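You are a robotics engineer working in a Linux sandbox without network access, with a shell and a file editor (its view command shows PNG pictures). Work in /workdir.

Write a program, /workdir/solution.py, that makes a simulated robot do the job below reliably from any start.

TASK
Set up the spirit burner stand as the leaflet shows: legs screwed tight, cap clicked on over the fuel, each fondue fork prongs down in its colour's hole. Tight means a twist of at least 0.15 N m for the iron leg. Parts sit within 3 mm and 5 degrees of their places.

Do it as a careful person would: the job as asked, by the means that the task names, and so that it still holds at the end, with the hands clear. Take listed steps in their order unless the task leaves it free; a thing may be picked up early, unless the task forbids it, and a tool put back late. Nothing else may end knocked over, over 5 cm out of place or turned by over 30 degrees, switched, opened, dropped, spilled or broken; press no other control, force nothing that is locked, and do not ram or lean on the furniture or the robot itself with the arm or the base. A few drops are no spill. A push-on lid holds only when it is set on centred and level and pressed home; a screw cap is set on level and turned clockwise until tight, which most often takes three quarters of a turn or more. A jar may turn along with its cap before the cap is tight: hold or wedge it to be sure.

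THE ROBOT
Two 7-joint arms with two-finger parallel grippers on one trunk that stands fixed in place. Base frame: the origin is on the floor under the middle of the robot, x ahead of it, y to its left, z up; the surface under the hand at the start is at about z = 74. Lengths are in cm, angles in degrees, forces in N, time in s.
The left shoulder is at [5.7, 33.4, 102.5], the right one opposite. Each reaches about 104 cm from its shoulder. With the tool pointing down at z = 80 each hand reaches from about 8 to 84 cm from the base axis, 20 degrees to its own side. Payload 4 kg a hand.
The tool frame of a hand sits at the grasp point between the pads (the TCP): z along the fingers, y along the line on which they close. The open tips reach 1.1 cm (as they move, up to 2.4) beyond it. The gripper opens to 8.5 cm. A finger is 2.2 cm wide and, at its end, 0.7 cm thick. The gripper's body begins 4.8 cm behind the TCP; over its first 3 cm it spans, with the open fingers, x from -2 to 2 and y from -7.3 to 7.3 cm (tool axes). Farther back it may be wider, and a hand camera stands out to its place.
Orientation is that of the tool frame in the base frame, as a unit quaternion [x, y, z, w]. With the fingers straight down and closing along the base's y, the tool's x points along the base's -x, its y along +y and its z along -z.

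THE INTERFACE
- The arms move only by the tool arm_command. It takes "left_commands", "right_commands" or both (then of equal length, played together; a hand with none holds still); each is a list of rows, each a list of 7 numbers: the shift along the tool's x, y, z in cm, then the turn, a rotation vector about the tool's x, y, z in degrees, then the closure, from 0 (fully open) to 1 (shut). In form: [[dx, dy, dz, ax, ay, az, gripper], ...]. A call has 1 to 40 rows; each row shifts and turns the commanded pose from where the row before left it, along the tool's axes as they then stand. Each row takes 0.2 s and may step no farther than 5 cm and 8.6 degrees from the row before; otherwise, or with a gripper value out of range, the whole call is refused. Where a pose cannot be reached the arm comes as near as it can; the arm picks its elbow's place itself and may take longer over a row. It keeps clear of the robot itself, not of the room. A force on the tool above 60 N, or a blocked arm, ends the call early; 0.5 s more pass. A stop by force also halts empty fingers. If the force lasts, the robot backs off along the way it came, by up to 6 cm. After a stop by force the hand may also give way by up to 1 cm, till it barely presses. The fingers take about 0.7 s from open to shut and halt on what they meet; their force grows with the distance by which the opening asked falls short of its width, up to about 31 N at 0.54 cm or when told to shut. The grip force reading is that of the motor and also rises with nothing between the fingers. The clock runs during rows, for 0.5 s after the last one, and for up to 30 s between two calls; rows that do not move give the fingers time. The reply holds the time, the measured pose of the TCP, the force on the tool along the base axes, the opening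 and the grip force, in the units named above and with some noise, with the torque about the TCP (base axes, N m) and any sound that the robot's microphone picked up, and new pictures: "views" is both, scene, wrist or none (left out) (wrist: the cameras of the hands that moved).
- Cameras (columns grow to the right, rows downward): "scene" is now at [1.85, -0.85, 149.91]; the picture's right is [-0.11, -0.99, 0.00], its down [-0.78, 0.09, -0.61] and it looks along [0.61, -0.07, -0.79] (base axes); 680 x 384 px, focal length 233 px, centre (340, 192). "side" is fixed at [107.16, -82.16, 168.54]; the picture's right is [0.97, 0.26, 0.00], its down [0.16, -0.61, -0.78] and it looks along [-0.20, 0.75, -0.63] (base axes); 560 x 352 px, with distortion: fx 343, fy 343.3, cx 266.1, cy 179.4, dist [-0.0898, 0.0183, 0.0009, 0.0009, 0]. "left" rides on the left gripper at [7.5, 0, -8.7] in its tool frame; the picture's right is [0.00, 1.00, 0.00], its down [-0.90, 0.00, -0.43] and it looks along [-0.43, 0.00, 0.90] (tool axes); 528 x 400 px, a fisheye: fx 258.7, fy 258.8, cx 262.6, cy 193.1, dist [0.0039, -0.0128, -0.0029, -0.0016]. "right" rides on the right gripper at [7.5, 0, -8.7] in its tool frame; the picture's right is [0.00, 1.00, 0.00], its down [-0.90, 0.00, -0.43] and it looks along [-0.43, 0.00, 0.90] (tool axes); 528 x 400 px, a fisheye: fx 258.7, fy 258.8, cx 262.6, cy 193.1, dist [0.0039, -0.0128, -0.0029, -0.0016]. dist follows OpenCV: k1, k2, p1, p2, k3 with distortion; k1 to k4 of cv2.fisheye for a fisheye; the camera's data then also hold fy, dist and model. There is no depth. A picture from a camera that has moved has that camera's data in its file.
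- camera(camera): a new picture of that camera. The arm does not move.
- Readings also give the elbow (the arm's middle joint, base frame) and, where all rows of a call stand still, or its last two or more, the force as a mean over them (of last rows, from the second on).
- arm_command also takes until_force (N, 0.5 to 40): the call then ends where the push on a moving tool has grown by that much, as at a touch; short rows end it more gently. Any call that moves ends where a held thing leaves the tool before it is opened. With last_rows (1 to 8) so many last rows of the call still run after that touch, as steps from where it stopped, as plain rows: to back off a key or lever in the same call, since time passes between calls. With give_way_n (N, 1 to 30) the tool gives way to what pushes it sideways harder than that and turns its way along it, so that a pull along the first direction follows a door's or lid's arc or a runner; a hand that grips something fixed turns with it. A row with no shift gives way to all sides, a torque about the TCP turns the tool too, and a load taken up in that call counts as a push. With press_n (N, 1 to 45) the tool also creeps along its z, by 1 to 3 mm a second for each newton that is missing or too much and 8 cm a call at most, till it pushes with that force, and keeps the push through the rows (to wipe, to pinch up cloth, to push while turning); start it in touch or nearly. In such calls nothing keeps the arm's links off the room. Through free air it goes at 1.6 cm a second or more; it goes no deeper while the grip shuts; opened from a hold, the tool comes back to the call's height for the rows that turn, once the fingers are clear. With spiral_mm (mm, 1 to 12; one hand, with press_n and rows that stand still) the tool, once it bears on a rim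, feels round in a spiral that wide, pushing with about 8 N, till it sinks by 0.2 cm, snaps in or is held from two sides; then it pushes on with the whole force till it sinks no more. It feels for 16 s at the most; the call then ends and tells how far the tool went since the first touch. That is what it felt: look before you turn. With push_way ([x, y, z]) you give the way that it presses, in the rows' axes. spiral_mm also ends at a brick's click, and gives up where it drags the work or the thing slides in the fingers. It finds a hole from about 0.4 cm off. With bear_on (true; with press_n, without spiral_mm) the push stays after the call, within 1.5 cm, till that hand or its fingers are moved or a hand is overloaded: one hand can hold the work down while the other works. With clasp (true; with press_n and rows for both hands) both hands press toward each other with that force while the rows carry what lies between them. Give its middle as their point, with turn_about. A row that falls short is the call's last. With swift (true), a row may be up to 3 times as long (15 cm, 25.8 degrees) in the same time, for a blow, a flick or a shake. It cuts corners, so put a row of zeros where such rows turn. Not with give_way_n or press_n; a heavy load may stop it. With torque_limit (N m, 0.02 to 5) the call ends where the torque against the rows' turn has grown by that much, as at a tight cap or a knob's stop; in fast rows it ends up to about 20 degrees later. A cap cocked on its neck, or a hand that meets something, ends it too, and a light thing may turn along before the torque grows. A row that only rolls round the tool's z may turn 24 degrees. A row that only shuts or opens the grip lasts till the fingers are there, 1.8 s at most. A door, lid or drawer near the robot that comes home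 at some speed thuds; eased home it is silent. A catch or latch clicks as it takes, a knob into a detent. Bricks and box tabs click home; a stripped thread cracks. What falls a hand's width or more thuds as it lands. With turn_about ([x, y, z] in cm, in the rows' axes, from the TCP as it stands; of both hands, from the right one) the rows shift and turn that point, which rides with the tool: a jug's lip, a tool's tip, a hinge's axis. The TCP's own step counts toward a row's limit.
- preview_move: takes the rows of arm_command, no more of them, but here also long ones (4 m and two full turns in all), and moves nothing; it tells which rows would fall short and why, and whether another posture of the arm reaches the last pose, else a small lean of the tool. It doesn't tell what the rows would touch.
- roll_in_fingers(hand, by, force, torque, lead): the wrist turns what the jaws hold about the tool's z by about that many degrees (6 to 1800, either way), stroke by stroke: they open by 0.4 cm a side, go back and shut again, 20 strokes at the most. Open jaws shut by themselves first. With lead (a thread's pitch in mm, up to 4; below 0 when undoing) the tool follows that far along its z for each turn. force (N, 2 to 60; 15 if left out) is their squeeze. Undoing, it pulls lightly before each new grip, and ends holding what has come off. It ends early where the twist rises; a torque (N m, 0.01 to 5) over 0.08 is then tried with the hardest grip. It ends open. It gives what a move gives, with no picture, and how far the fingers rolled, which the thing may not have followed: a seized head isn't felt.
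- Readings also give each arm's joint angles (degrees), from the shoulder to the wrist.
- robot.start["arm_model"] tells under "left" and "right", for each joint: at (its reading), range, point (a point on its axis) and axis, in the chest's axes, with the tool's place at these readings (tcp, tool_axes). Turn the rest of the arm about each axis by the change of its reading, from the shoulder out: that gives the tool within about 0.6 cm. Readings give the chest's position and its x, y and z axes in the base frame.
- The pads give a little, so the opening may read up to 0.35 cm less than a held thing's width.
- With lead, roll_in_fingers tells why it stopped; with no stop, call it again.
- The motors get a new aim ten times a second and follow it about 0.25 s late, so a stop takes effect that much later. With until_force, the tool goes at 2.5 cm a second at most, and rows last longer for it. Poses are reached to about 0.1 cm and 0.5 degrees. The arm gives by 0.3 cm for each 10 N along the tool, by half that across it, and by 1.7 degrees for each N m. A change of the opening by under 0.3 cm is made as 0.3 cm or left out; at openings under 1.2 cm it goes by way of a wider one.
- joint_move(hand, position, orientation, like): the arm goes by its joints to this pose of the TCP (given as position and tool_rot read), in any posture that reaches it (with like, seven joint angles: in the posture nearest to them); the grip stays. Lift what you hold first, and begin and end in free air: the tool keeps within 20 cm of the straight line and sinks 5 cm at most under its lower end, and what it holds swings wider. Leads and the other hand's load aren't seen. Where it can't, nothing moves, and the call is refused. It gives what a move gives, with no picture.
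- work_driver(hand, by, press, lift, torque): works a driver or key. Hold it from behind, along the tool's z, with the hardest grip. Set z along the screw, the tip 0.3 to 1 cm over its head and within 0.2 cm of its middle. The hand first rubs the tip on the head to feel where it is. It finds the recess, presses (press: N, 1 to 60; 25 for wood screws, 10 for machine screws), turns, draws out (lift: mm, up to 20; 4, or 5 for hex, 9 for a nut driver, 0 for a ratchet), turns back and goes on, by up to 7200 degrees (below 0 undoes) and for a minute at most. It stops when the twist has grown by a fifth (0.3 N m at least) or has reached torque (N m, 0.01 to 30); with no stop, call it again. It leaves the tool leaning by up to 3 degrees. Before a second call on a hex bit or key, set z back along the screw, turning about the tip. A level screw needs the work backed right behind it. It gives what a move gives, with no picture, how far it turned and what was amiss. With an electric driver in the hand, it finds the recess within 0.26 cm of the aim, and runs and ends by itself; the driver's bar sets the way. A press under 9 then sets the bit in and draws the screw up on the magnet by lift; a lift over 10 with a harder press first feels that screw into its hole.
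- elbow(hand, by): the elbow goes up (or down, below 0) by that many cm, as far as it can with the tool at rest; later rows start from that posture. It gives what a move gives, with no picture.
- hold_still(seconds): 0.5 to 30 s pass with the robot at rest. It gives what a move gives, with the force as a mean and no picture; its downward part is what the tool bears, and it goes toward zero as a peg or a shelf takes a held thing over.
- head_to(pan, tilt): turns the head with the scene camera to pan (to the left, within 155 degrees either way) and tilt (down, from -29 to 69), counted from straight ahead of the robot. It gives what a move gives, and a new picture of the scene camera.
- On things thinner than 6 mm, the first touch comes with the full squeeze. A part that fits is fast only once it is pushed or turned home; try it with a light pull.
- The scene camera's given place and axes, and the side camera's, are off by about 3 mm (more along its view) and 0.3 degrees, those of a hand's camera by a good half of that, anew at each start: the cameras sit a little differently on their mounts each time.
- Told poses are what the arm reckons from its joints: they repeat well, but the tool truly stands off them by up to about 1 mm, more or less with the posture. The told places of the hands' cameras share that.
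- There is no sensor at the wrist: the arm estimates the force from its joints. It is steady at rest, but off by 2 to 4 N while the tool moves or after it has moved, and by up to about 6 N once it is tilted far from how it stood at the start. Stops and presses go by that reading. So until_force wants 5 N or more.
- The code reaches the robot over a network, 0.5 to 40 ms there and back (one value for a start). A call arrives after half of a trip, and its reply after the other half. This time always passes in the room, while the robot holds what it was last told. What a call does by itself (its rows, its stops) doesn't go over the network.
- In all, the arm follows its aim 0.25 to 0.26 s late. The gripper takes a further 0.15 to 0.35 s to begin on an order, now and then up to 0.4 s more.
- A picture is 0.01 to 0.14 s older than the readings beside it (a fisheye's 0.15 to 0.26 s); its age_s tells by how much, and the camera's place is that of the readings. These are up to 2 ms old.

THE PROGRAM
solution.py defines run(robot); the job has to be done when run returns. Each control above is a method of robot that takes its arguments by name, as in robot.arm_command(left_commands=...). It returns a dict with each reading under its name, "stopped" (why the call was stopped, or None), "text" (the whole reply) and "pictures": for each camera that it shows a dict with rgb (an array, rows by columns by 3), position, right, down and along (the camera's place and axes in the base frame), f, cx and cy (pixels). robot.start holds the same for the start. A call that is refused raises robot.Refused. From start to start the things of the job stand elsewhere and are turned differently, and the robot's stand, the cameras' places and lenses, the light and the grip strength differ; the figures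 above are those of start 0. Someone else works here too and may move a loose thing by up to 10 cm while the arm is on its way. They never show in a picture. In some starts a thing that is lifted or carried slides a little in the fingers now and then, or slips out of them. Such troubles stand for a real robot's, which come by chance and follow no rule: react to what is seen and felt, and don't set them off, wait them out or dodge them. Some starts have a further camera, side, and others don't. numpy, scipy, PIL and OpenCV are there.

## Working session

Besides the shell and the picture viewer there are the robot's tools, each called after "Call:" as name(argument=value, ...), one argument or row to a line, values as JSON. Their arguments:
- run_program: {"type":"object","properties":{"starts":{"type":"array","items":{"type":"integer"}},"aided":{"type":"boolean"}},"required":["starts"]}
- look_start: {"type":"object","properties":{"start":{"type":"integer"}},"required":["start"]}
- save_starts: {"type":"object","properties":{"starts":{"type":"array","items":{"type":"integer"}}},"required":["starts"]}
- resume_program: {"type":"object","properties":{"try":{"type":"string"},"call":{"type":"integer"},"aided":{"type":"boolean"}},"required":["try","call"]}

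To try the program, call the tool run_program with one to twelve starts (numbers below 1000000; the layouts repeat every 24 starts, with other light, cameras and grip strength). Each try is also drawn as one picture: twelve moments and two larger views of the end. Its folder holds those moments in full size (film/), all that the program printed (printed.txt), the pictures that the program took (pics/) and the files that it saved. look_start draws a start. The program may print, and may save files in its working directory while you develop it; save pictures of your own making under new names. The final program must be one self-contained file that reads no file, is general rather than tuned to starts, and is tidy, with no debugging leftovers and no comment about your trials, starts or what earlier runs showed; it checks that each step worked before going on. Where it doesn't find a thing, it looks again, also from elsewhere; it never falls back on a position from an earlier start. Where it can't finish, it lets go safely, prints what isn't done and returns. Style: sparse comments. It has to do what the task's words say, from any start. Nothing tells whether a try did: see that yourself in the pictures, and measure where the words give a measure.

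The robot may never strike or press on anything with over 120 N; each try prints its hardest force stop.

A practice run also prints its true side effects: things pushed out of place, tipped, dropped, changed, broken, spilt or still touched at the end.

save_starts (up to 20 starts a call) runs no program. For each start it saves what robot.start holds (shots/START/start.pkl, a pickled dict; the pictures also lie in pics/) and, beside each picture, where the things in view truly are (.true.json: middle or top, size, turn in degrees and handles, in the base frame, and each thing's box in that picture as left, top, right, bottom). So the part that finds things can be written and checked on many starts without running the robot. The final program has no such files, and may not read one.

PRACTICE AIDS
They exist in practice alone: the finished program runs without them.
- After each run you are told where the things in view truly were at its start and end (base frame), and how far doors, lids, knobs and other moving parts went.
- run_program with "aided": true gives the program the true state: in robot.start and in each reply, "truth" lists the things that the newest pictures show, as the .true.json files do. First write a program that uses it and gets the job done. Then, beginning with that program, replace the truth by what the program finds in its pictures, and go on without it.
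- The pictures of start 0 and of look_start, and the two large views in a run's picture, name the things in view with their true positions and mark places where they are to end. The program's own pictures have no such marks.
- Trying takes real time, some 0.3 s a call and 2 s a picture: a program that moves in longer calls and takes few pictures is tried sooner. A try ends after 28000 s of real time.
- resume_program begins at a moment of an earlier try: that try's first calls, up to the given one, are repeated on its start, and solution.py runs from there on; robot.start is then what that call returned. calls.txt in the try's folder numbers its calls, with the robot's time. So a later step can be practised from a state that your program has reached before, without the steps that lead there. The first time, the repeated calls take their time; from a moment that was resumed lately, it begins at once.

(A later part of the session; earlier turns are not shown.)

```bash
cd /workdir && cat src/i_choice.py src/k_handler.py
```

```text
HOVER, LIFT = 8.0, 4.0
HANDY = vec(54, 0, TABLE)


def distinct(poses):
    """The different poses, and which of them each given one is."""
    keys = np.round([np.r_[pose.p * 5, pose.R.ravel() * 20] + 0.317 for pose in poses])
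    _, first, which = np.unique(keys, axis=0, return_index=True, return_inverse=True)
    return [poses[i] for i in first], which.ravel()


def aimed_at(point, distance, yaw, tilt):
    """The tool pose whose camera sees the point from that far."""
    R = tool_axes(yaw, tilt)
    return Pose(point - R @ (MOUNT @ (distance * unit([0, -0.1, 1]))), R)


class Transfer:
    """An arm, its hold and grip on the part, the goal, the postures above both ends and a way between them."""
    drop, way = 0.0, ()

    def __init__(self, cost, arm, hold, grip, goal, above_part, above_goal):
        self.cost, self.arm, self.hold, self.grip, self.goal = cost, arm, hold, grip, goal
        self.above_part, self.above_goal = above_part, above_goal


class Goal:
    """Poses for a part, the height from which it is lowered there, and whether the hand twirls it."""

    def __init__(self, poses, rise=LIFT, twirl=False, costs=0.0):
        self.poses, self.rise, self.twirl, self.costs = poses, rise, twirl, np.reshape(costs, (-1, 1))


class Chooser:
    """Chooses arms, grips, viewpoints and free spots."""

    def __init__(self, world, arms):
        self.world, self.arms = world, arms

    def rate(self, arm, poses, grips, run, hands, skip, near):
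        tools, which = distinct([pose @ grip for pose in poses for grip in grips])
        others = arm.other.spheres(arm.other.planner.parked)
        cost, joints = arm.planner.postures([run(tool) for tool in tools], hands, others, near, skip)
        return cost[which].reshape(len(poses), -1), joints[which].reshape(len(poses), -1, 7)

    def skipped(self, part):
        if part is self.world.board:
            return [Board.plate, Board.seat]
        return [part, self.world.rest] if isinstance(part, Fork) else [part]

    def grip_costs(self, part, hold):
        """Grips like those that have failed cost more."""
        return hold.costs + [sum(norm(grip.twist_to(bad)) < 25 for bad in part.spoilt) ** 2 / 2 for grip in hold.grips]

    def picks(self, arm, part, poses, hold):
        """The cost of taking the part from each pose by each grip, and the posture above it."""
        jaws = hand_spheres(hold.gape)
        cost, joints = self.rate(arm, poses, hold.grips, lambda tool: [tool.back(HOVER), tool.back(3), tool, tool + LIFT * UP],
                                 [(jaws, 0.8), *[(jaws, 0.2)] * 3], self.skipped(part), arm.joints)
        return cost + self.grip_costs(part, hold), joints

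    def puts(self, arm, part, goal, hold, grips, near):
        """The cost of setting the part down in each pose by each grip, and the posture above it."""
        jaws = low = hand_spheres(min(hold.width + part.play, hold.gape))
        if goal.twirl:
            low = np.concatenate([np.c_[jaws[:, :3] @ turn(UP, a), jaws[:, 3]] for a in range(0, 360, 30)])
        cost, joints = self.rate(arm, goal.poses, grips, lambda tool: [tool + goal.rise * UP, tool, tool.back(HOVER - 2)],
                                 [(jaws, 0.6), (low, 0.15), (jaws, 0.3)], [part], near)
        return cost + goal.costs, joints

    def transfer(self, part, goal, fine):
        """The best way to take the part to the goal, or None."""
        plans = []
        for arm, hold in itertools.product(self.arms, part.holds(part.pose, fine)):
            (first,), (starts,) = self.picks(arm, part, [part.pose], hold)
            first = first + 0.7 * (not arm.other.is_parked)
            good = [i for i in np.argsort(first)[:max(24, 1500 // len(goal.poses))] if np.isfinite(first[i])]
            if not good:
                continue
            second, ends = self.puts(arm, part, goal, hold, [hold.grips[i] for i in good], starts[good[0]])
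            total = first[good] + second + joint_distance(starts[good], ends) / 120 + 2 * (starts[good, 5] * ends[..., 5] < 0)
            plans += [Transfer(total[i, j], arm, hold, hold.grips[good[j]], goal.poses[i], starts[good[j]], ends[i, j])
                      for i, j in np.argwhere(np.isfinite(total))]
        for _ in range(4):
            if not plans:
                break
            plan = min(plans, key=lambda plan: plan.cost)
            arm = plan.arm
            lifted = arm.planner.like(part.pose @ plan.grip + LIFT * UP, plan.above_part)
            plan.way = Roadmap(arm.planner, lifted, plan.above_goal, plan.hold.width, Load(part, plan.grip.inverse(), plan.hold),
                               arm.other.spheres(arm.other.planner.parked)).route(arm.rng)
            if plan.way:
                return plan
            plans = [other for other in plans if other.arm is not arm or 50 < joint_distance(other.above_part, plan.above_part)
                     + joint_distance(other.above_goal, plan.above_goal)]
        return None

    def onward(self, part, poses, goal):
        """The cost of going on from each pose to the goal; with no goal, that of a fine hold alone."""
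        level = [lying(pose.p, bearing(pose.z)) if pose.z[2] < 0.7 else pose for pose in poses]
        (hold,), totals = part.holds(level[0], True), []
        for arm in self.arms:
            ends = self.puts(arm, part, goal, hold, hold.grips, arm.planner.parked)[0].min(0) if goal else 0
            totals.append((self.picks(arm, part, level, hold)[0] + ends).min(1))
        return np.min(totals, 0)

    def spots(self, part, stances, keep_out=None):
        """Sets of free poses on the table, the handiest first."""
        world = self.world
        spots = lattice(np.arange(34, 78, 3.0), np.arange(-45, 46, 3.0), [TABLE])
        spots = spots[world.room(spots[:, None] + UP, 0.0, [part]) >= 4]
        rank = norm((spots - HANDY) * [1.5, 1, 1]) + 0.5 * norm(spots - part.centre)
        rank += sum(30 * (norm(spots - place) < 10) for place in world.cluttered)
        while len(spots) and np.isfinite(rank.min()):
            spot = spots[np.argmin(rank)]
            rank[np.argmin(rank)] = np.inf
            poses = stances(spot)
            points = np.array([pose @ part.skin for pose in poses])
            free = world.room(points, 0.0, [part]) > 2.5
            free &= world.on_table(points, 4)
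            if keep_out is not None:
                free &= keep_out(points) > 2.5
            if free.any():
                rank[norm(spots - spot) < 5] = np.inf
                yield [pose for pose, good in zip(poses, free) if good]

    def staging(self, part, stances, fine, goal=None, keep_out=None):
        """The best way to take the part to a free spot from which the goal is in reach, or None."""
        if not any(np.isfinite(self.picks(arm, part, [part.pose], hold)[0]).any()
                   for arm in self.arms for hold in part.holds(part.pose, fine)):
            return None
        found = []
        for poses in itertools.islice(self.spots(part, stances, keep_out), 30):
            costs = self.onward(part, poses, goal)
            good = np.flatnonzero(np.isfinite(costs))
            plan = self.transfer(part, Goal([poses[i] for i in good], costs=costs[good]), fine) if len(good) else None
            found += [plan] if plan else []
            if len(found) == 3:
                break
        return min(found, key=lambda plan: plan.cost, default=None)

    def way_down(self, arm):
        """A way to lay the held part on a free spot, as low as the fingers allow, or None."""
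        part, hold, grip = arm.load.part, arm.load.hold, arm.load.in_tool.inverse()
        spots = list(itertools.islice(self.spots(part, lambda spot: part.laid(spot) + part.stood(spot)), 15))
        for drop, poses in itertools.product((0, 0.6, 1.2), spots):
            costs, ends = self.puts(arm, part, Goal([pose + drop * UP for pose in poses]), hold, [grip], arm.joints)
            if np.isfinite(costs.min()):
                plan = Transfer(costs.min(), arm, hold, grip, poses[np.argmin(costs)], None, ends[np.argmin(costs), 0])
                plan.drop = drop
                return plan
        return None

    def stretch(self, board_pose):
        """How far an arm must stretch to turn a leg on the farthest stud."""
        wrists = board_pose @ Board.studs + 45 * UP
        return np.min([norm(wrists - arm.planner.chain.points[1]) for arm in self.arms], 0).max()

    def board_sweep(self, shift):
        """A measure of how near sets of points are to the board's way."""
        poses = [self.world.board.pose + part * shift for part in np.linspace(0, 1, 9)]
        return lambda points: np.min([Board.plate.distance(pose, points * [1, 1, 0] + (TABLE + 1) * UP).min(-1)
                                      for pose in poses], 0)

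    def board_shift(self):
        """The handiest shift that brings all studs within reach, and the parts in its way."""
        world, options = self.world, []
        loose = [thing for thing in world.known([world.board]) if thing.home is None]
        for length, way in itertools.product(range(2, 25), range(100, 261, 10)):
            shift = length * heading(way)
            edge = (world.board.pose + shift) @ world.board.skin
            if self.stretch(world.board.pose + shift) < 71 and (edge[:, :2] > world.low + 1).all():
                gap = self.board_sweep(shift)
                hit = [thing for thing in loose if gap(thing.pose @ thing.skin) < 1.2]
                if all(isinstance(thing, Part) for thing in hit):
                    options.append((length + 8 * len(hit), shift, hit))
        if not options:
            raise Failed("there is no room to bring the board nearer")
        return min(options, key=lambda option: option[0])[1:]

    def drag(self, shift):
        """The best way to take the board by its seat and slide it."""
        board, options = self.world.board, []
        (hold,) = board.holds(board.pose, False)
        jaws = hand_spheres(hold.gape)
        for arm in self.arms:
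            (costs,), (joints,) = self.rate(
                arm, [board.pose], hold.grips, lambda tool: [tool.back(HOVER), tool, tool + shift, tool.back(HOVER) + shift],
                [(jaws, 0.5)] * 4, self.skipped(board), arm.joints)
            costs = costs + self.grip_costs(board, hold)
            best = np.argmin(costs)
            options.append(Transfer(costs[best], arm, hold, hold.grips[best], board.pose + shift, joints[best], None))
        plan = min(options, key=lambda option: option.cost)
        if not np.isfinite(plan.cost):
            raise Failed("no hand reaches the board")
        return plan

    def viewpoint(self, thing, used):
        """An arm and a posture for a close look at the thing, away from the eyes used before."""
        point = thing.pose @ thing.pivot
        tools = [aimed_at(point, 19 + 0.6 * thing.radius, yaw, tilt) for yaw in range(0, 360, 30) for tilt in (-25, -5, 15, 35)]
        eyes = np.array([tool @ MOUNT.p for tool in tools])
        skin = thing.pose @ thing.skin[::max(1, len(thing.skin) // 30)] + 0.3 * UP
        costs = np.array([abs(between(eye - point, UP) - thing.slant) / 20
                          + 5 * (1 - self.world.in_sight(skin, eye, [thing]).mean())
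                          + sum(4 * np.exp(-norm(eye - other) / 8) for other in used) for eye in eyes])
        return self.best_posture(tools, costs)

    def best_posture(self, tools, costs):
        options = []
        for arm in self.arms:
            (cost,), (joints,) = self.rate(arm, [HERE], tools, lambda tool: [tool], [(hand_spheres(8.5), 2.5)], (), arm.joints)
            cost = cost + costs + 0.7 * (not arm.other.is_parked)
            options.append((cost.min(), arm, joints[np.argmin(cost)]))
        cost, arm, joints = min(options, key=lambda option: option[0])
        return (arm, joints) if np.isfinite(cost) else (None, None)


class Handler:
    """Picks parts up, carries them and sets them down."""

    def __init__(self, world, sight, chooser):
        self.world, self.sight, self.chooser = world, sight, chooser

    def reach_for(self, part, plan):
        """Brings the open fingers around the part, looking on the way."""
        arm = plan.arm
        arm.other.park()
        arm.grip(plan.hold.gape)
        arm.travel(plan.above_part)
        planned, jaws = part.pose @ plan.grip, hand_spheres(plan.hold.gape)
        for distance in (3.5, 0.0, None):
            if not self.sight.locate(part, arm.look(), 0 if distance is None else 13) and distance is not None:
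                part.sure = False
                raise Failed(f"the {part.name} is not where it was")
            tool = part.pose @ plan.grip
            room = arm.planner.hand_room(tool.p[None], tool.R[None], jaws, self.chooser.skipped(part))[0][0]
            if norm(tool.p - planned.p) > 0.4 + 0.4 * (distance or 0) or norm(tool.twist_to(planned)) > 8 or room < 0:
                raise Failed(f"the {part.name} has moved")
            planned = tool
            if distance is not None and arm.line(tool.back(distance), 0.8, until_force=9):
                part.sure = False
                raise Failed(f"the fingers met something at the {part.name}")
        arm.settle(planned)

    def grasp(self, part, plan):
        arm = plan.arm
        part.spoilt.append(plan.grip)
        self.reach_for(part, plan)
        arm.grip(0)
        if abs(arm.opening - plan.hold.width) > 0.4 or arm.opening < 0.25:
            part.sure = False
            raise Failed(f"the fingers missed the {part.name}")
        part.spoilt.pop()

    def take(self, part, plan):
        self.grasp(part, plan)
        part.upset &= bool(part.pose.z[2] < 0.7)
        plan.arm.load = Load(part, plan.grip.inverse(), plan.hold)

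    def pick(self, part, plan):
        arm = plan.arm
        self.take(part, plan)
        arm.line(arm.pose + LIFT * UP, 1.0)
        view = arm.look()
        self.check_load(arm, view)
        if isinstance(part, Ring):
            # Its holes show best now, with the lit table behind them.
            turned = self.sight.fit(part, [view], part.pose, [0.03, 0.03, 0, 0, 0, 3], NARROW)
            arm.load.in_tool = arm.pose.inverse() @ turned.pose
        if isinstance(part, Fork) and part.is_reversed(part.pose, view):
            arm.load.in_tool = part.spun(arm.load.in_tool)
            raise Failed(f"the {part.name} is held the wrong way round")

    def check_load(self, arm, view):
        """Measures how the part lies in the fingers, where it slides mostly downward, a fork lengthwise."""
        load = arm.load
        part, before, across = load.part, view.tool @ load.in_tool, view.tool.R[:, 1]
        level = unit(np.cross(across, -UP))
        axes = before.R if isinstance(part, Fork) else np.c_[level, across, np.cross(level, across)]
        pads = Pose(view.tool.back(0.8 - finger_tip(arm.opening)).p, axes)
        before = part.trued(before, view, pads)
        fit = self.sight.fit(part, [view], before, part.steady, NARROW, pads)
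        for drop in (0, 0.8, 1.6, 3.2, -0.8, -1.6) if fit.score < 0.85 else ():
            slid = self.sight.fit(part, [view], before + drop * pads.z, part.sliding, WIDE, pads)
            fit = slid if slid.score > fit.score + 0.12 else fit
            if fit.score > 0.7:
                break
        seen = part.trued(fit.pose if fit.score > 0.4 else before, view, pads)
        load.in_tool = view.tool.inverse() @ seen
        part.pose = arm.pose @ load.in_tool

    def bring_to(self, arm, pose):
        """Moves the held part straight to this pose, stopping at a touch."""
        return arm.line(pose @ arm.load.in_tool.inverse(), 1.0, until_force=9)

    def lower(self, arm, pose, entry):
        """Lowers the held part till it bears on something; returns how far above the pose that is."""
        tool, above = pose @ arm.load.in_tool.inverse(), (entry + 0.3) * UP
        if not (self.bring_to(arm, pose + above) or arm.settle(tool + above)):
            arm.line(tool + -0.6 * UP, 0.14, until_force=6)
        return arm.load.part.pose.p[2] - pose.p[2]

    def feel(self, arm):
        """Feels round for the seat; tells whether the part sank in or is held from two sides."""
        down = arm.pose.R.T @ -UP
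        reply = arm.rows(np.zeros((8, 6)), press_n=7, spiral_mm=3, push_way=down.tolist())
        return "held from two sides" in reply["text"]

    def let_go(self, arm):
        load = arm.load
        arm.release(min(load.hold.width + load.part.play, load.hold.gape))
        arm.line(arm.pose.back(HOVER - 2), 1.5)

    def set_down(self, plan):
        arm, part = plan.arm, plan.arm.load.part
        arm.travel(plan.above_goal, plan.way)
        self.check_load(arm, arm.look())
        if self.lower(arm, plan.goal + plan.drop * UP, 0.3) > 0.8:
            self.world.cluttered.append(part.centre)
            raise Failed(f"the {part.name} met something on the way down")
        self.let_go(arm)
        part.pose = plan.goal
        part.sure = self.sight.locate(part, arm.look())

    def move(self, part, plan):
        """Takes the part to a place on the table."""
        self.pick(part, plan)
        self.set_down(plan)

    def put_aside(self, arm):
        """Lays the held part on a free spot or, failing that, on whatever is under it."""
        part = arm.load.part
        arm.line(arm.pose + 5 * UP, 1.0, until_force=12)
        plan = self.chooser.way_down(arm)
        try:
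            if plan:
                self.set_down(plan)
        finally:
            if arm.load:
                arm.line(Pose(at_height(arm.pose.p, TABLE), arm.pose.R), 0.4, until_force=6)
                self.let_go(arm)
                part.dropped()

    def drag(self, plan):
        arm, board = plan.arm, self.world.board
        shift = plan.goal.p - board.pose.p
        self.grasp(board, plan)
        start = arm.pose
        arm.line(start + shift, 0.5, until_force=25)
        self.world.put(board, board.pose + (arm.pose.p - start.p) * [1, 1, 0])
        arm.grip(plan.hold.gape)
        arm.line(arm.pose.back(HOVER), 1.5)
        board.sure = False
        self.sight.locate(board, arm.look())
```

```bash
cd /workdir && cat src/l_job.py src/z_run.py dev_log.py vw.py
```

```text
class Step:
    """A part and its place on the anchor.

    It is lowered from rise, can first meet something at entry and is in when under leeway, all above that place.
    """

    def __init__(self, part, anchor, place, rise, entry, leeway, finish=None):
        self.part, self.anchor, self.place, self.finish = part, anchor, place, finish
        self.rise, self.entry, self.leeway = rise, entry, leeway
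        self.finished = False

    @property
    def pose(self):
        return self.anchor.pose @ self.place

    def goal(self):
        poses = self.part.places(self.pose)
        # Seen along their row, the forks hide each other.
        hidden = [isinstance(self.part, Fork) and abs(wrap(pose.yaw - self.anchor.pose.yaw - 90, 180)) < 20 for pose in poses]
        return Goal(poses, self.rise, isinstance(self.part, Leg), 2.0 * np.array(hidden))

    def is_met(self, extra_height=0.0):
        """Whether the part, as last seen, is in its place."""
        part, off = self.part, self.pose.inverse() @ self.part.pose
        return (norm(off.p[:2]) < part.tolerance and -part.tolerance - 0.1 < off.p[2] < part.tolerance + extra_height
                and between(off.z, UP) < 10 and abs(wrap(off.yaw, part.symmetry)) < 4.5)


class Job:
    def __init__(self, robot):
        self.link, self.world = Link(robot), World()
        self.arms = left, right = [Arm(hand, self.link, self.world) for hand in HANDS]
        left.other, right.other = right, left
        self.sight, self.chooser = Sight(self.world, self.arms), Chooser(self.world, self.arms)
        self.finder = Finder(self.link, self.world, self.arms, self.sight, self.chooser)
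        self.handler = Handler(self.world, self.sight, self.chooser)
        world, board = self.world, self.world.board
        self.steps = [Step(world.cup, board, flat(2 * UP), 9, 0.7, 0.4),
                      Step(world.tin, world.cup, flat(0.4 * UP), 9, 2.0, 1.1),
                      Step(world.cap, world.cup, flat(1.4 * UP), 9, 1.8, 0.6, self.click),
                      *(Step(leg, board, flat(stud), 5.5, 0.8, 0.66, self.screw) for leg, stud in zip(world.legs, Board.studs)),
                      Step(world.ring, board, flat(10.5 * UP), 4.5, 0.9, 0.45),
                      Step(world.pot, world.ring, flat(0.82 * UP), 4.5, 0.8, 0.4),
                      *(Step(fork, board, flat(Board.holes[fork.colour] - 5 * UP), 8, 5, 2.0, self.prop) for fork in world.forks)]

    def run(self):
        tasks = [("look over the table", self.begin),
                 *((f"fit the {step.part.name}", lambda step=step: self.fit(step)) for step in self.steps),
                 ("check the stand", self.review)]
        for number, (name, task) in enumerate(tasks):
            if not self.insist(task):
                print("Not done:", "; ".join(name for name, _ in tasks[number:]))
                break
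        self.insist(self.stand_clear)

    def insist(self, task, attempts=8):
        for _ in range(attempts):
            try:
                task()
                return True
            except Exception as trouble:
                print(f"{self.link.readings['clock']:.0f} s: {trouble}")
                self.recover()
        return False

    def recover(self):
        for arm in self.arms:
            try:
                if arm.load and not arm.load.fast:
                    self.handler.put_aside(arm)
                elif not arm.is_parked:
                    arm.release(min(arm.opening + 1.5, 8.5))
                    arm.line(arm.pose.back(5), 1.5, until_force=12)
            except Exception as trouble:
                print(trouble)

    def stand_clear(self):
        for arm in self.arms:
            arm.park()

    def begin(self):
        for arm in self.arms:
            if not arm.is_parked:
                arm.line(Pose(at_height(arm.pose.p, 107), arm.pose.R))
                arm.look()
        view = self.finder.head_view()
        for arm in self.arms:
            arm.look()
        self.sight.find_table(view)
        self.finder.find_leaflet()

    def fetch_board(self):
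        """Slides the board nearer if a hand could not turn a leg on every stud."""
        world, chooser = self.world, self.chooser
        for _ in range(8):
            self.finder.find(world.board)
            if chooser.stretch(world.board.pose) < 72.2 or all(leg.home for leg in world.legs):
                return
            shift, in_the_way = chooser.board_shift()
            if not in_the_way:
                self.handler.drag(chooser.drag(shift))
                continue
            part = in_the_way[0]
            plan = chooser.staging(part, part.laid, False, keep_out=chooser.board_sweep(shift))
            if not plan:
                raise Failed(f"the {part.name} cannot be moved out of the board's way")
            self.handler.move(part, plan)
        raise Failed("the board does not come within reach")

    def way_to(self, step):
        """A transfer that takes the part to its place, after moving it to where that can be done."""
        part, chooser = step.part, self.chooser
        for _ in range(7):
            self.finder.find(part)
            goal, is_fork = step.goal(), isinstance(part, Fork)
            lies = not is_fork and part.pose.z[2] < 0.7
            plan = None if lies else chooser.transfer(part, goal, True)
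            if plan:
                return plan
            plan = chooser.staging(part, part.laid if is_fork else part.stood, lies, goal)
            plan = plan or lies and chooser.staging(part, part.laid, False)
            if plan:
                self.handler.move(part, plan)
            elif not self.make_room(part, step.pose.p):
                break
        part.sure = False
        raise Failed(f"no way is found to bring the {part.name} to its place")

    def make_room(self, part, place):
        """Moves away the loose part that is nearest to this one or to its place; tells whether it could."""
        def gap(points):
            return np.minimum(norm((points - part.centre)[..., :2]), norm((points - place)[..., :2])).min(-1) - 13

        loose = [other for other in self.world.known([part]) if isinstance(other, Part) and other.home is None]
        for other in sorted(loose, key=lambda other: gap(other.pose @ other.skin)):
            plan = gap(other.pose @ other.skin) < 0 and self.chooser.staging(other, other.laid, False, keep_out=gap)
            if plan:
                self.handler.move(other, plan)
                return True
        return False

    def fit(self, step):
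        part, world, handler = step.part, self.world, self.handler
        self.finder.refresh()
        self.fetch_board()
        if part is world.pot:
            step.place = flat(step.place.p, world.board.pose.yaw + 230 - world.ring.pose.yaw)
        part.hints += [step.pose] * step.finished
        self.finder.find(part)
        if (step.finished or not step.finish) and step.is_met():
            return self.fasten(step)
        step.finished, on_stud = False, isinstance(part, Leg) and step.is_met(step.leeway)
        plan = self.way_to(step)
        arm, step.place = plan.arm, step.anchor.pose.inverse() @ plan.goal
        if on_stud:
            handler.take(part, plan)
        else:
            handler.pick(part, plan)
            self.check_hold(arm.load)
            arm.travel(plan.above_goal, plan.way)
            self.link.sounds.clear()
            self.insert(arm, step)
        if step.finish:
            step.finish(arm)
        step.finished = True
        handler.let_go(arm)
        self.verify(step, arm.look())

    def check_hold(self, load):
        if isinstance(load.part, Leg) and load.slide > 1.1:
            raise Failed(f"the {load.part.name} has slid too far to be screwed in")

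    def insert(self, arm, step):
        part, handler = step.part, self.handler
        for beyond in (0, 0, 0.2, -0.2):
            self.aim(arm, step)
            height = handler.lower(arm, step.pose + beyond * unit(np.cross(arm.pose.R[:, 1], UP)), step.entry)
            if -0.5 < height < step.leeway:
                return
            if 0 < height < step.entry + 0.5 and not isinstance(part, Fork):
                held = handler.feel(arm)
                if part.pose.p[2] - step.pose.p[2] < step.leeway + 0.25 * held:
                    return
            arm.line(arm.pose + (step.pose.p[2] + step.rise - part.pose.p[2]) * UP)
        raise Failed(f"the {part.name} does not go into its place")

    def aim(self, arm, step):
        """Measures the held part and its place, from above it and again from close over it."""
        world, part, anchor, views = self.world, step.part, step.anchor, []
        for height in (None, step.entry + 1.0):
            if height is not None:
                self.handler.bring_to(arm, step.pose + height * UP)
            view = arm.look()
            self.handler.check_load(arm, view)
            self.check_hold(arm.load)
            for solid in part.solids:
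                view.hide(part.pose @ solid.skin())
            views.append(view)
            if not self.follow_board(views, [part]):
                world.board.sure = False
                if not self.sight.locate(world.board, view):
                    raise Failed("the board is not where it was")
                views = [view]
            if anchor is not world.board:
                fit = self.sight.fit(anchor, views, world.board.pose @ anchor.home, [0.06, 0.06, 0, 0, 0, 0], (2.5, 2), skip=[part])
                anchor.pose = fit.pose if fit.score > 0.5 else anchor.pose

    def follow_board(self, views, skip=()):
        """Corrects the board's pose, which should not have changed much; false if it is plainly not there."""
        board = self.world.board
        fit = self.sight.fit(board, views, board.pose, [0.3, 0.3, 0, 0, 0, 1], (10, *NARROW), skip=skip)
        if fit.score > 0.5:
            self.world.put(board, fit.pose)
        return fit.score > 0.5 or fit.count < 40

    def fasten(self, step):
        """From now on the part goes along with the board."""
        part = step.part
        part.pose = part.pose if isinstance(part, (Pot, Fork)) else step.pose
        part.home = self.world.board.pose.inverse() @ part.pose

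    def verify(self, step, view=None):
        """Checks by sight that the part has stayed in its place; returns the view that shows it."""
        part, used = step.part, []
        for _ in range(4):
            part.pose, part.home = step.pose, None
            if view is None:
                arm, joints = self.chooser.viewpoint(part, used)
                if arm is None:
                    break
                view = self.finder.view_from(arm, joints)
            if self.follow_board([view]):
                part.pose = step.pose
                if self.sight.locate(part, view, 0) and step.is_met():
                    self.fasten(step)
                    return view
            used.append(view.pose.p)
            view = None
        part.sure = self.world.board.sure = False
        raise Failed(f"the {part.name} is not seen in its place")

    def review(self):
        """Looks again at the parts that stand loose, and refits any that has left its place."""
        view = None
        for step in self.steps:
            if step.part.home is None:
                view = self.fit(step)
            elif isinstance(step.part, (Pot, Fork)):
                view = self.verify(step, view)

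    def click(self, arm):
        for force in (32, 42):
            if "snap" not in " ".join(self.link.sounds):
                arm.rows(np.zeros((8, 6)), press_n=force)
        if "snap" not in " ".join(self.link.sounds):
            raise Failed("the cap does not click")
        arm.line(arm.pose + 0.05 * UP)

    def screw(self, arm):
        """Turns the leg till it is tight; between bouts the fingers go back to the middle of its collar."""
        arm.load.fast, height = True, self.world.board.pose.p[2] + Board.studs[0, 2] + Leg.collar + 1.5
        for bout in range(5):
            text = arm.call("roll_in_fingers", hand=arm.hand, by=1800, force=25, torque=0.22, lead=0.8)["text"]
            slip = re.search(r"at about ([\d.]+) N m", text)
            if "rose to the torque" in text or bout > 1 and slip and float(slip[1]) > 0.165:
                return
            if abs(arm.pose.p[2] - height) > 0.4:
                arm.grip(Leg.width + 0.8)
                arm.line(Pose(at_height(arm.pose.p, height), arm.pose.R), 0.5, until_force=9)
        raise Failed("the leg does not get tight")

    def prop(self, arm):
        """Brings the fork's points to the side of the hole on which it leans, so that it stays upright."""
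        fork = arm.load.part.pose
        for aside, up in ((0, 0.4), (0.75, 0.4), (0.75, 0.05)):
            self.handler.bring_to(arm, fork @ Pose([aside, 0, up]))


def run(robot):
    Job(robot).run()


import pickle, sys, time, traceback
np.set_printoptions(precision=2, suppress=True, linewidth=200)
LOG = open("log.txt", "w", buffering=1)
STATE = {}
def log(*a):
    print(f"[{STATE['link'].readings['clock']:.0f}s c{STATE.get('n', 0)}]", *a, file=LOG)
def wrap_method(cls, name, after=None, before=None):
    old = getattr(cls, name)
    def new(self, *a, **k):
        if before: before(self, *a, **k)
        r = old(self, *a, **k)
        if after: after(self, r, *a, **k)
        return r
    setattr(cls, name, new)
def _call(self, r, control, **k):
    STATE["n"] = STATE.get("n", 0) + 1
    if control == "camera": STATE["pic"] = STATE["n"]
    if r.get("heard"): log("  heard", r["heard"], control)
    if r["stopped"] and "until_force" not in k: log("  stopped", control, r["stopped"])
    if "spiral_mm" in k: log("  spiral", [l for l in r["text"].split("\n") if "touch" in l or "sank" in l or "stopped" in l])
    if control == "camera" and "truth" in r: STATE["truth"] = r["truth"]
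    if r["stopped"] and "left the tool" in r["stopped"]: STATE["watch"] = [a.load.part.name for a in STATE["job"].arms if a.load]
    if STATE.get("watch") and k.get("camera") == "scene" and "truth" in r:
        log("  LANDED", [(t["name"], t["centre"], t["tilt"]) for t in r["truth"] if STATE["watch"][0].split()[0 if "fork" in STATE["watch"][0] or "leg" in STATE["watch"][0] else -1] in t["name"]]); STATE["watch"] = None
    if control == "roll_in_fingers":
        log("  roll", r[k["hand"] + "_position"], [l for l in r["text"].split("\n") if not l.startswith(("left", "right", "chest", "head p", "clock", "truth"))][:6])
wrap_method(Link, "call", _call)
_swing = Arm.swing
def swing(self, q):
    try: return _swing(self, q)
    except Failed as e:
        log("  SWING", e, self.joints, q, self.pose.p, self.planner.pose(q).p); raise
Arm.swing = swing
def _fit(self, f, thing, views, pose, slack, reaches, frame=None, skip=()):
    if frame is not None and slack[3] != 3 or skip:
        log("    fit", thing.name, "hand" if frame is not None else "aim", f"{f.score:.2f}/{f.count}", f.shift, "sd", f.spread)
        keep(thing, views[-1], f, "fit")
wrap_method(Sight, "fit", _fit)
KEEP = open("views.pkl", "wb")
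def keep(thing, v, f, kind):
    pickle.dump(dict(n=STATE["pic"], name=thing.name, kind=kind, cam=(v.pose.p, v.pose.R), tool=(v.tool.p, v.tool.R), pose=(f.pose.p, f.pose.R),
                     edges=f.edges[:, :3].astype(np.float32), found=getattr(f, "found", None), score=f.score, truth=STATE.get("truth"), free=cv2.imencode(".png", v.free)[1],
                     png=cv2.imencode(".png", v.rgb.astype(np.uint8))[1] if STATE.get("kept") != STATE["pic"] else None,
                     lens=(v.focal, v.centre, v.lens), world={t.name: (t.pose.p, t.pose.R) for t in STATE["job"].world.known()}), KEEP)
    STATE["kept"] = STATE["pic"]; KEEP.flush()
for _n in ("leaning", "nearby"): wrap_method(Sight, _n, lambda s, r, *a: setattr(s, "last", r))
def _loc0(self, thing, view, reach=13): STATE["was"] = thing.pose
def _loc(self, ok, thing, view, reach=13):
    f = self.last
    log("  locate", thing.name, ok, f"{f.score:.2f}/{f.count}", "at", f.pose @ thing.pivot, "by", f.pose @ thing.pivot - STATE["was"] @ thing.pivot, f"{norm(STATE['was'].twist_to(f.pose)):.1f}deg")
    keep(thing, view, f, "locate")
wrap_method(Sight, "locate", _loc, _loc0)
wrap_method(Sight, "survey", lambda s, r, v, *a, **k: log("survey unsure:", [(t.name, (t.pose @ t.pivot)[:2].round().tolist()) for t in s.world.things if not t.sure and t.pose is not None and isinstance(t, (Part, Board))], "missing:", [t.name for t in s.world.things if t.pose is None]))
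wrap_method(Sight, "leaflet_in", lambda s, r, v: log("leaflet", round(r[0], 2), r[1].p[:2], round(r[1].yaw)))
wrap_method(Handler, "grasp", lambda s, r, part, plan: log("  grasped", plan.arm.opening), lambda s, part, plan: log("grasp", part.name, plan.arm.hand, f"cost {plan.cost:.1f} tilt {between((part.pose @ plan.grip).z, -UP):.0f}", "to", plan.goal.p))
wrap_method(Handler, "lower", lambda s, r, arm, pose, entry: log(f"  LOWERED {arm.load.part.name} {r:.2f}", "off", (arm.load.part.pose.p - pose.p)[:2], "F", arm.read("force")))
wrap_method(Job, "fasten", lambda s, r, step: log("DONE", step.part.name, step.part.home.p, f"{step.part.home.yaw:.1f} lean {between(step.part.home.z, UP):.1f}"))
def _print(*a):
    log("!!", *a); _p(*a)
    e = sys.exc_info()[1]
    if e is not None and not isinstance(e, Failed): log(traceback.format_exc()); _p("BUG", traceback.format_exc()[-500:])
_p, print_ = print, _print
def run(robot):
    if RESUME: robot.start.setdefault("arm_model", RESUME["model"])
    job = STATE["job"] = Job(robot); STATE["link"] = job.link
    job.steps = job.steps[:STEPS]
    globals()["print"] = lambda *a, **k: _p(*a, **k) if k else _print(*a)
    t = time.process_time()
    if RESUME:
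        for th in job.world.things:
            if th.name in RESUME["world"]: th.pose, th.sure = Pose(*map(np.array, RESUME["world"][th.name])), True
        done = RESUME["done"]
        for st in job.steps[:done]: st.part.home = job.world.board.pose.inverse() @ st.part.pose
        job.steps = job.steps[done:]
        STATE["n"] = 0; job.link.readings["arm_model"] = RESUME["model"]
    try: job.run()
    except Exception: print(traceback.format_exc()[-1200:])
    _p(f"end {job.link.readings['clock']:.0f} s, cpu {time.process_time() - t:.0f} s, calls {STATE['n']}")
from lib import *
def records(run):
    f=open(sorted(glob.glob(f'/workdir/runs/{run}*'))[0]+'/views.pkl','rb');img=None;out=[]
    while True:
        try: r=pickle.load(f)
        except EOFError: return out
        if r['png'] is not None: img=r['png']
        r['png']=img;out.append(r)
def view_of(r,mask=True):
    v=View.__new__(View);v.rgb=cv2.imdecode(r['png'],1).astype(np.float32);v.pose=Pose(*r['cam']);v.tool=Pose(*r['tool']);v.focal,v.centre,v.lens=r['lens'];v.free=cv2.imdecode(r['free'],0);return v
def world_of(r):
    w=World()
    for t in w.things:
        if t.name in r['world']: t.pose=Pose(*r['world'][t.name]);t.sure=True
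    return w,[t for t in w.things if t.name==r['name']][0]
def draw(v,pose,edges,found,label,px=480,full=False,gain=1.3):
    E=pose@edges[:,:3];found=np.zeros(len(E),bool) if found is None or len(found)!=len(E) else found
    P=v.project(E) if len(E) else np.array([[264,200.]]);c=(P.min(0)+P.max(0))/2;r=int(np.ptp(P,axis=0).max()/2*1.15+14)
    if full or r>170: c,r=(264,264),264
    S=max(1,round(px/2/r));im=show(v,[],S,gain)
    cs,_=cv2.findContours(cv2.resize(v.free,None,fx=S,fy=S,interpolation=cv2.INTER_NEAREST),cv2.RETR_LIST,cv2.CHAIN_APPROX_NONE);cv2.drawContours(im,cs,-1,(255,120,0),1)
    for u,k in zip(P,found): x,y=np.round((u+.5)*S-1).astype(int);cv2.rectangle(im,(x,y),(x+1,y+1),(0,255,0) if k else (0,0,255),-1)
    im=np.pad(im,((300*S,)*2,(300*S,)*2,(0,0)));x,y=((np.array(c)-r+300)*S).astype(int);im=cv2.resize(im[y:y+2*r*S,x:x+2*r*S],(px,px),interpolation=cv2.INTER_AREA)
    cv2.putText(im,label,(4,16),0,.5,(0,255,255),1);return im
if __name__=='__main__':
    R=records(sys.argv[1]);ims=[]
    for a in sys.argv[2:]:
        full=a.endswith('f');n,_,name=a.rstrip('f').partition(':')
        rs=[r for r in R if r['n']==int(n) and name in r['name']]
        r=rs[-1] if name else rs[0]
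        ims.append(draw(view_of(r),Pose(*r['pose']),r['edges'],r['found'],f"{r['n']} {r['name']} {r['score']:.2f}",480 if len(sys.argv)>5 else 640,full))
    mont(ims,'v/a.png',min(4,len(ims)))
```

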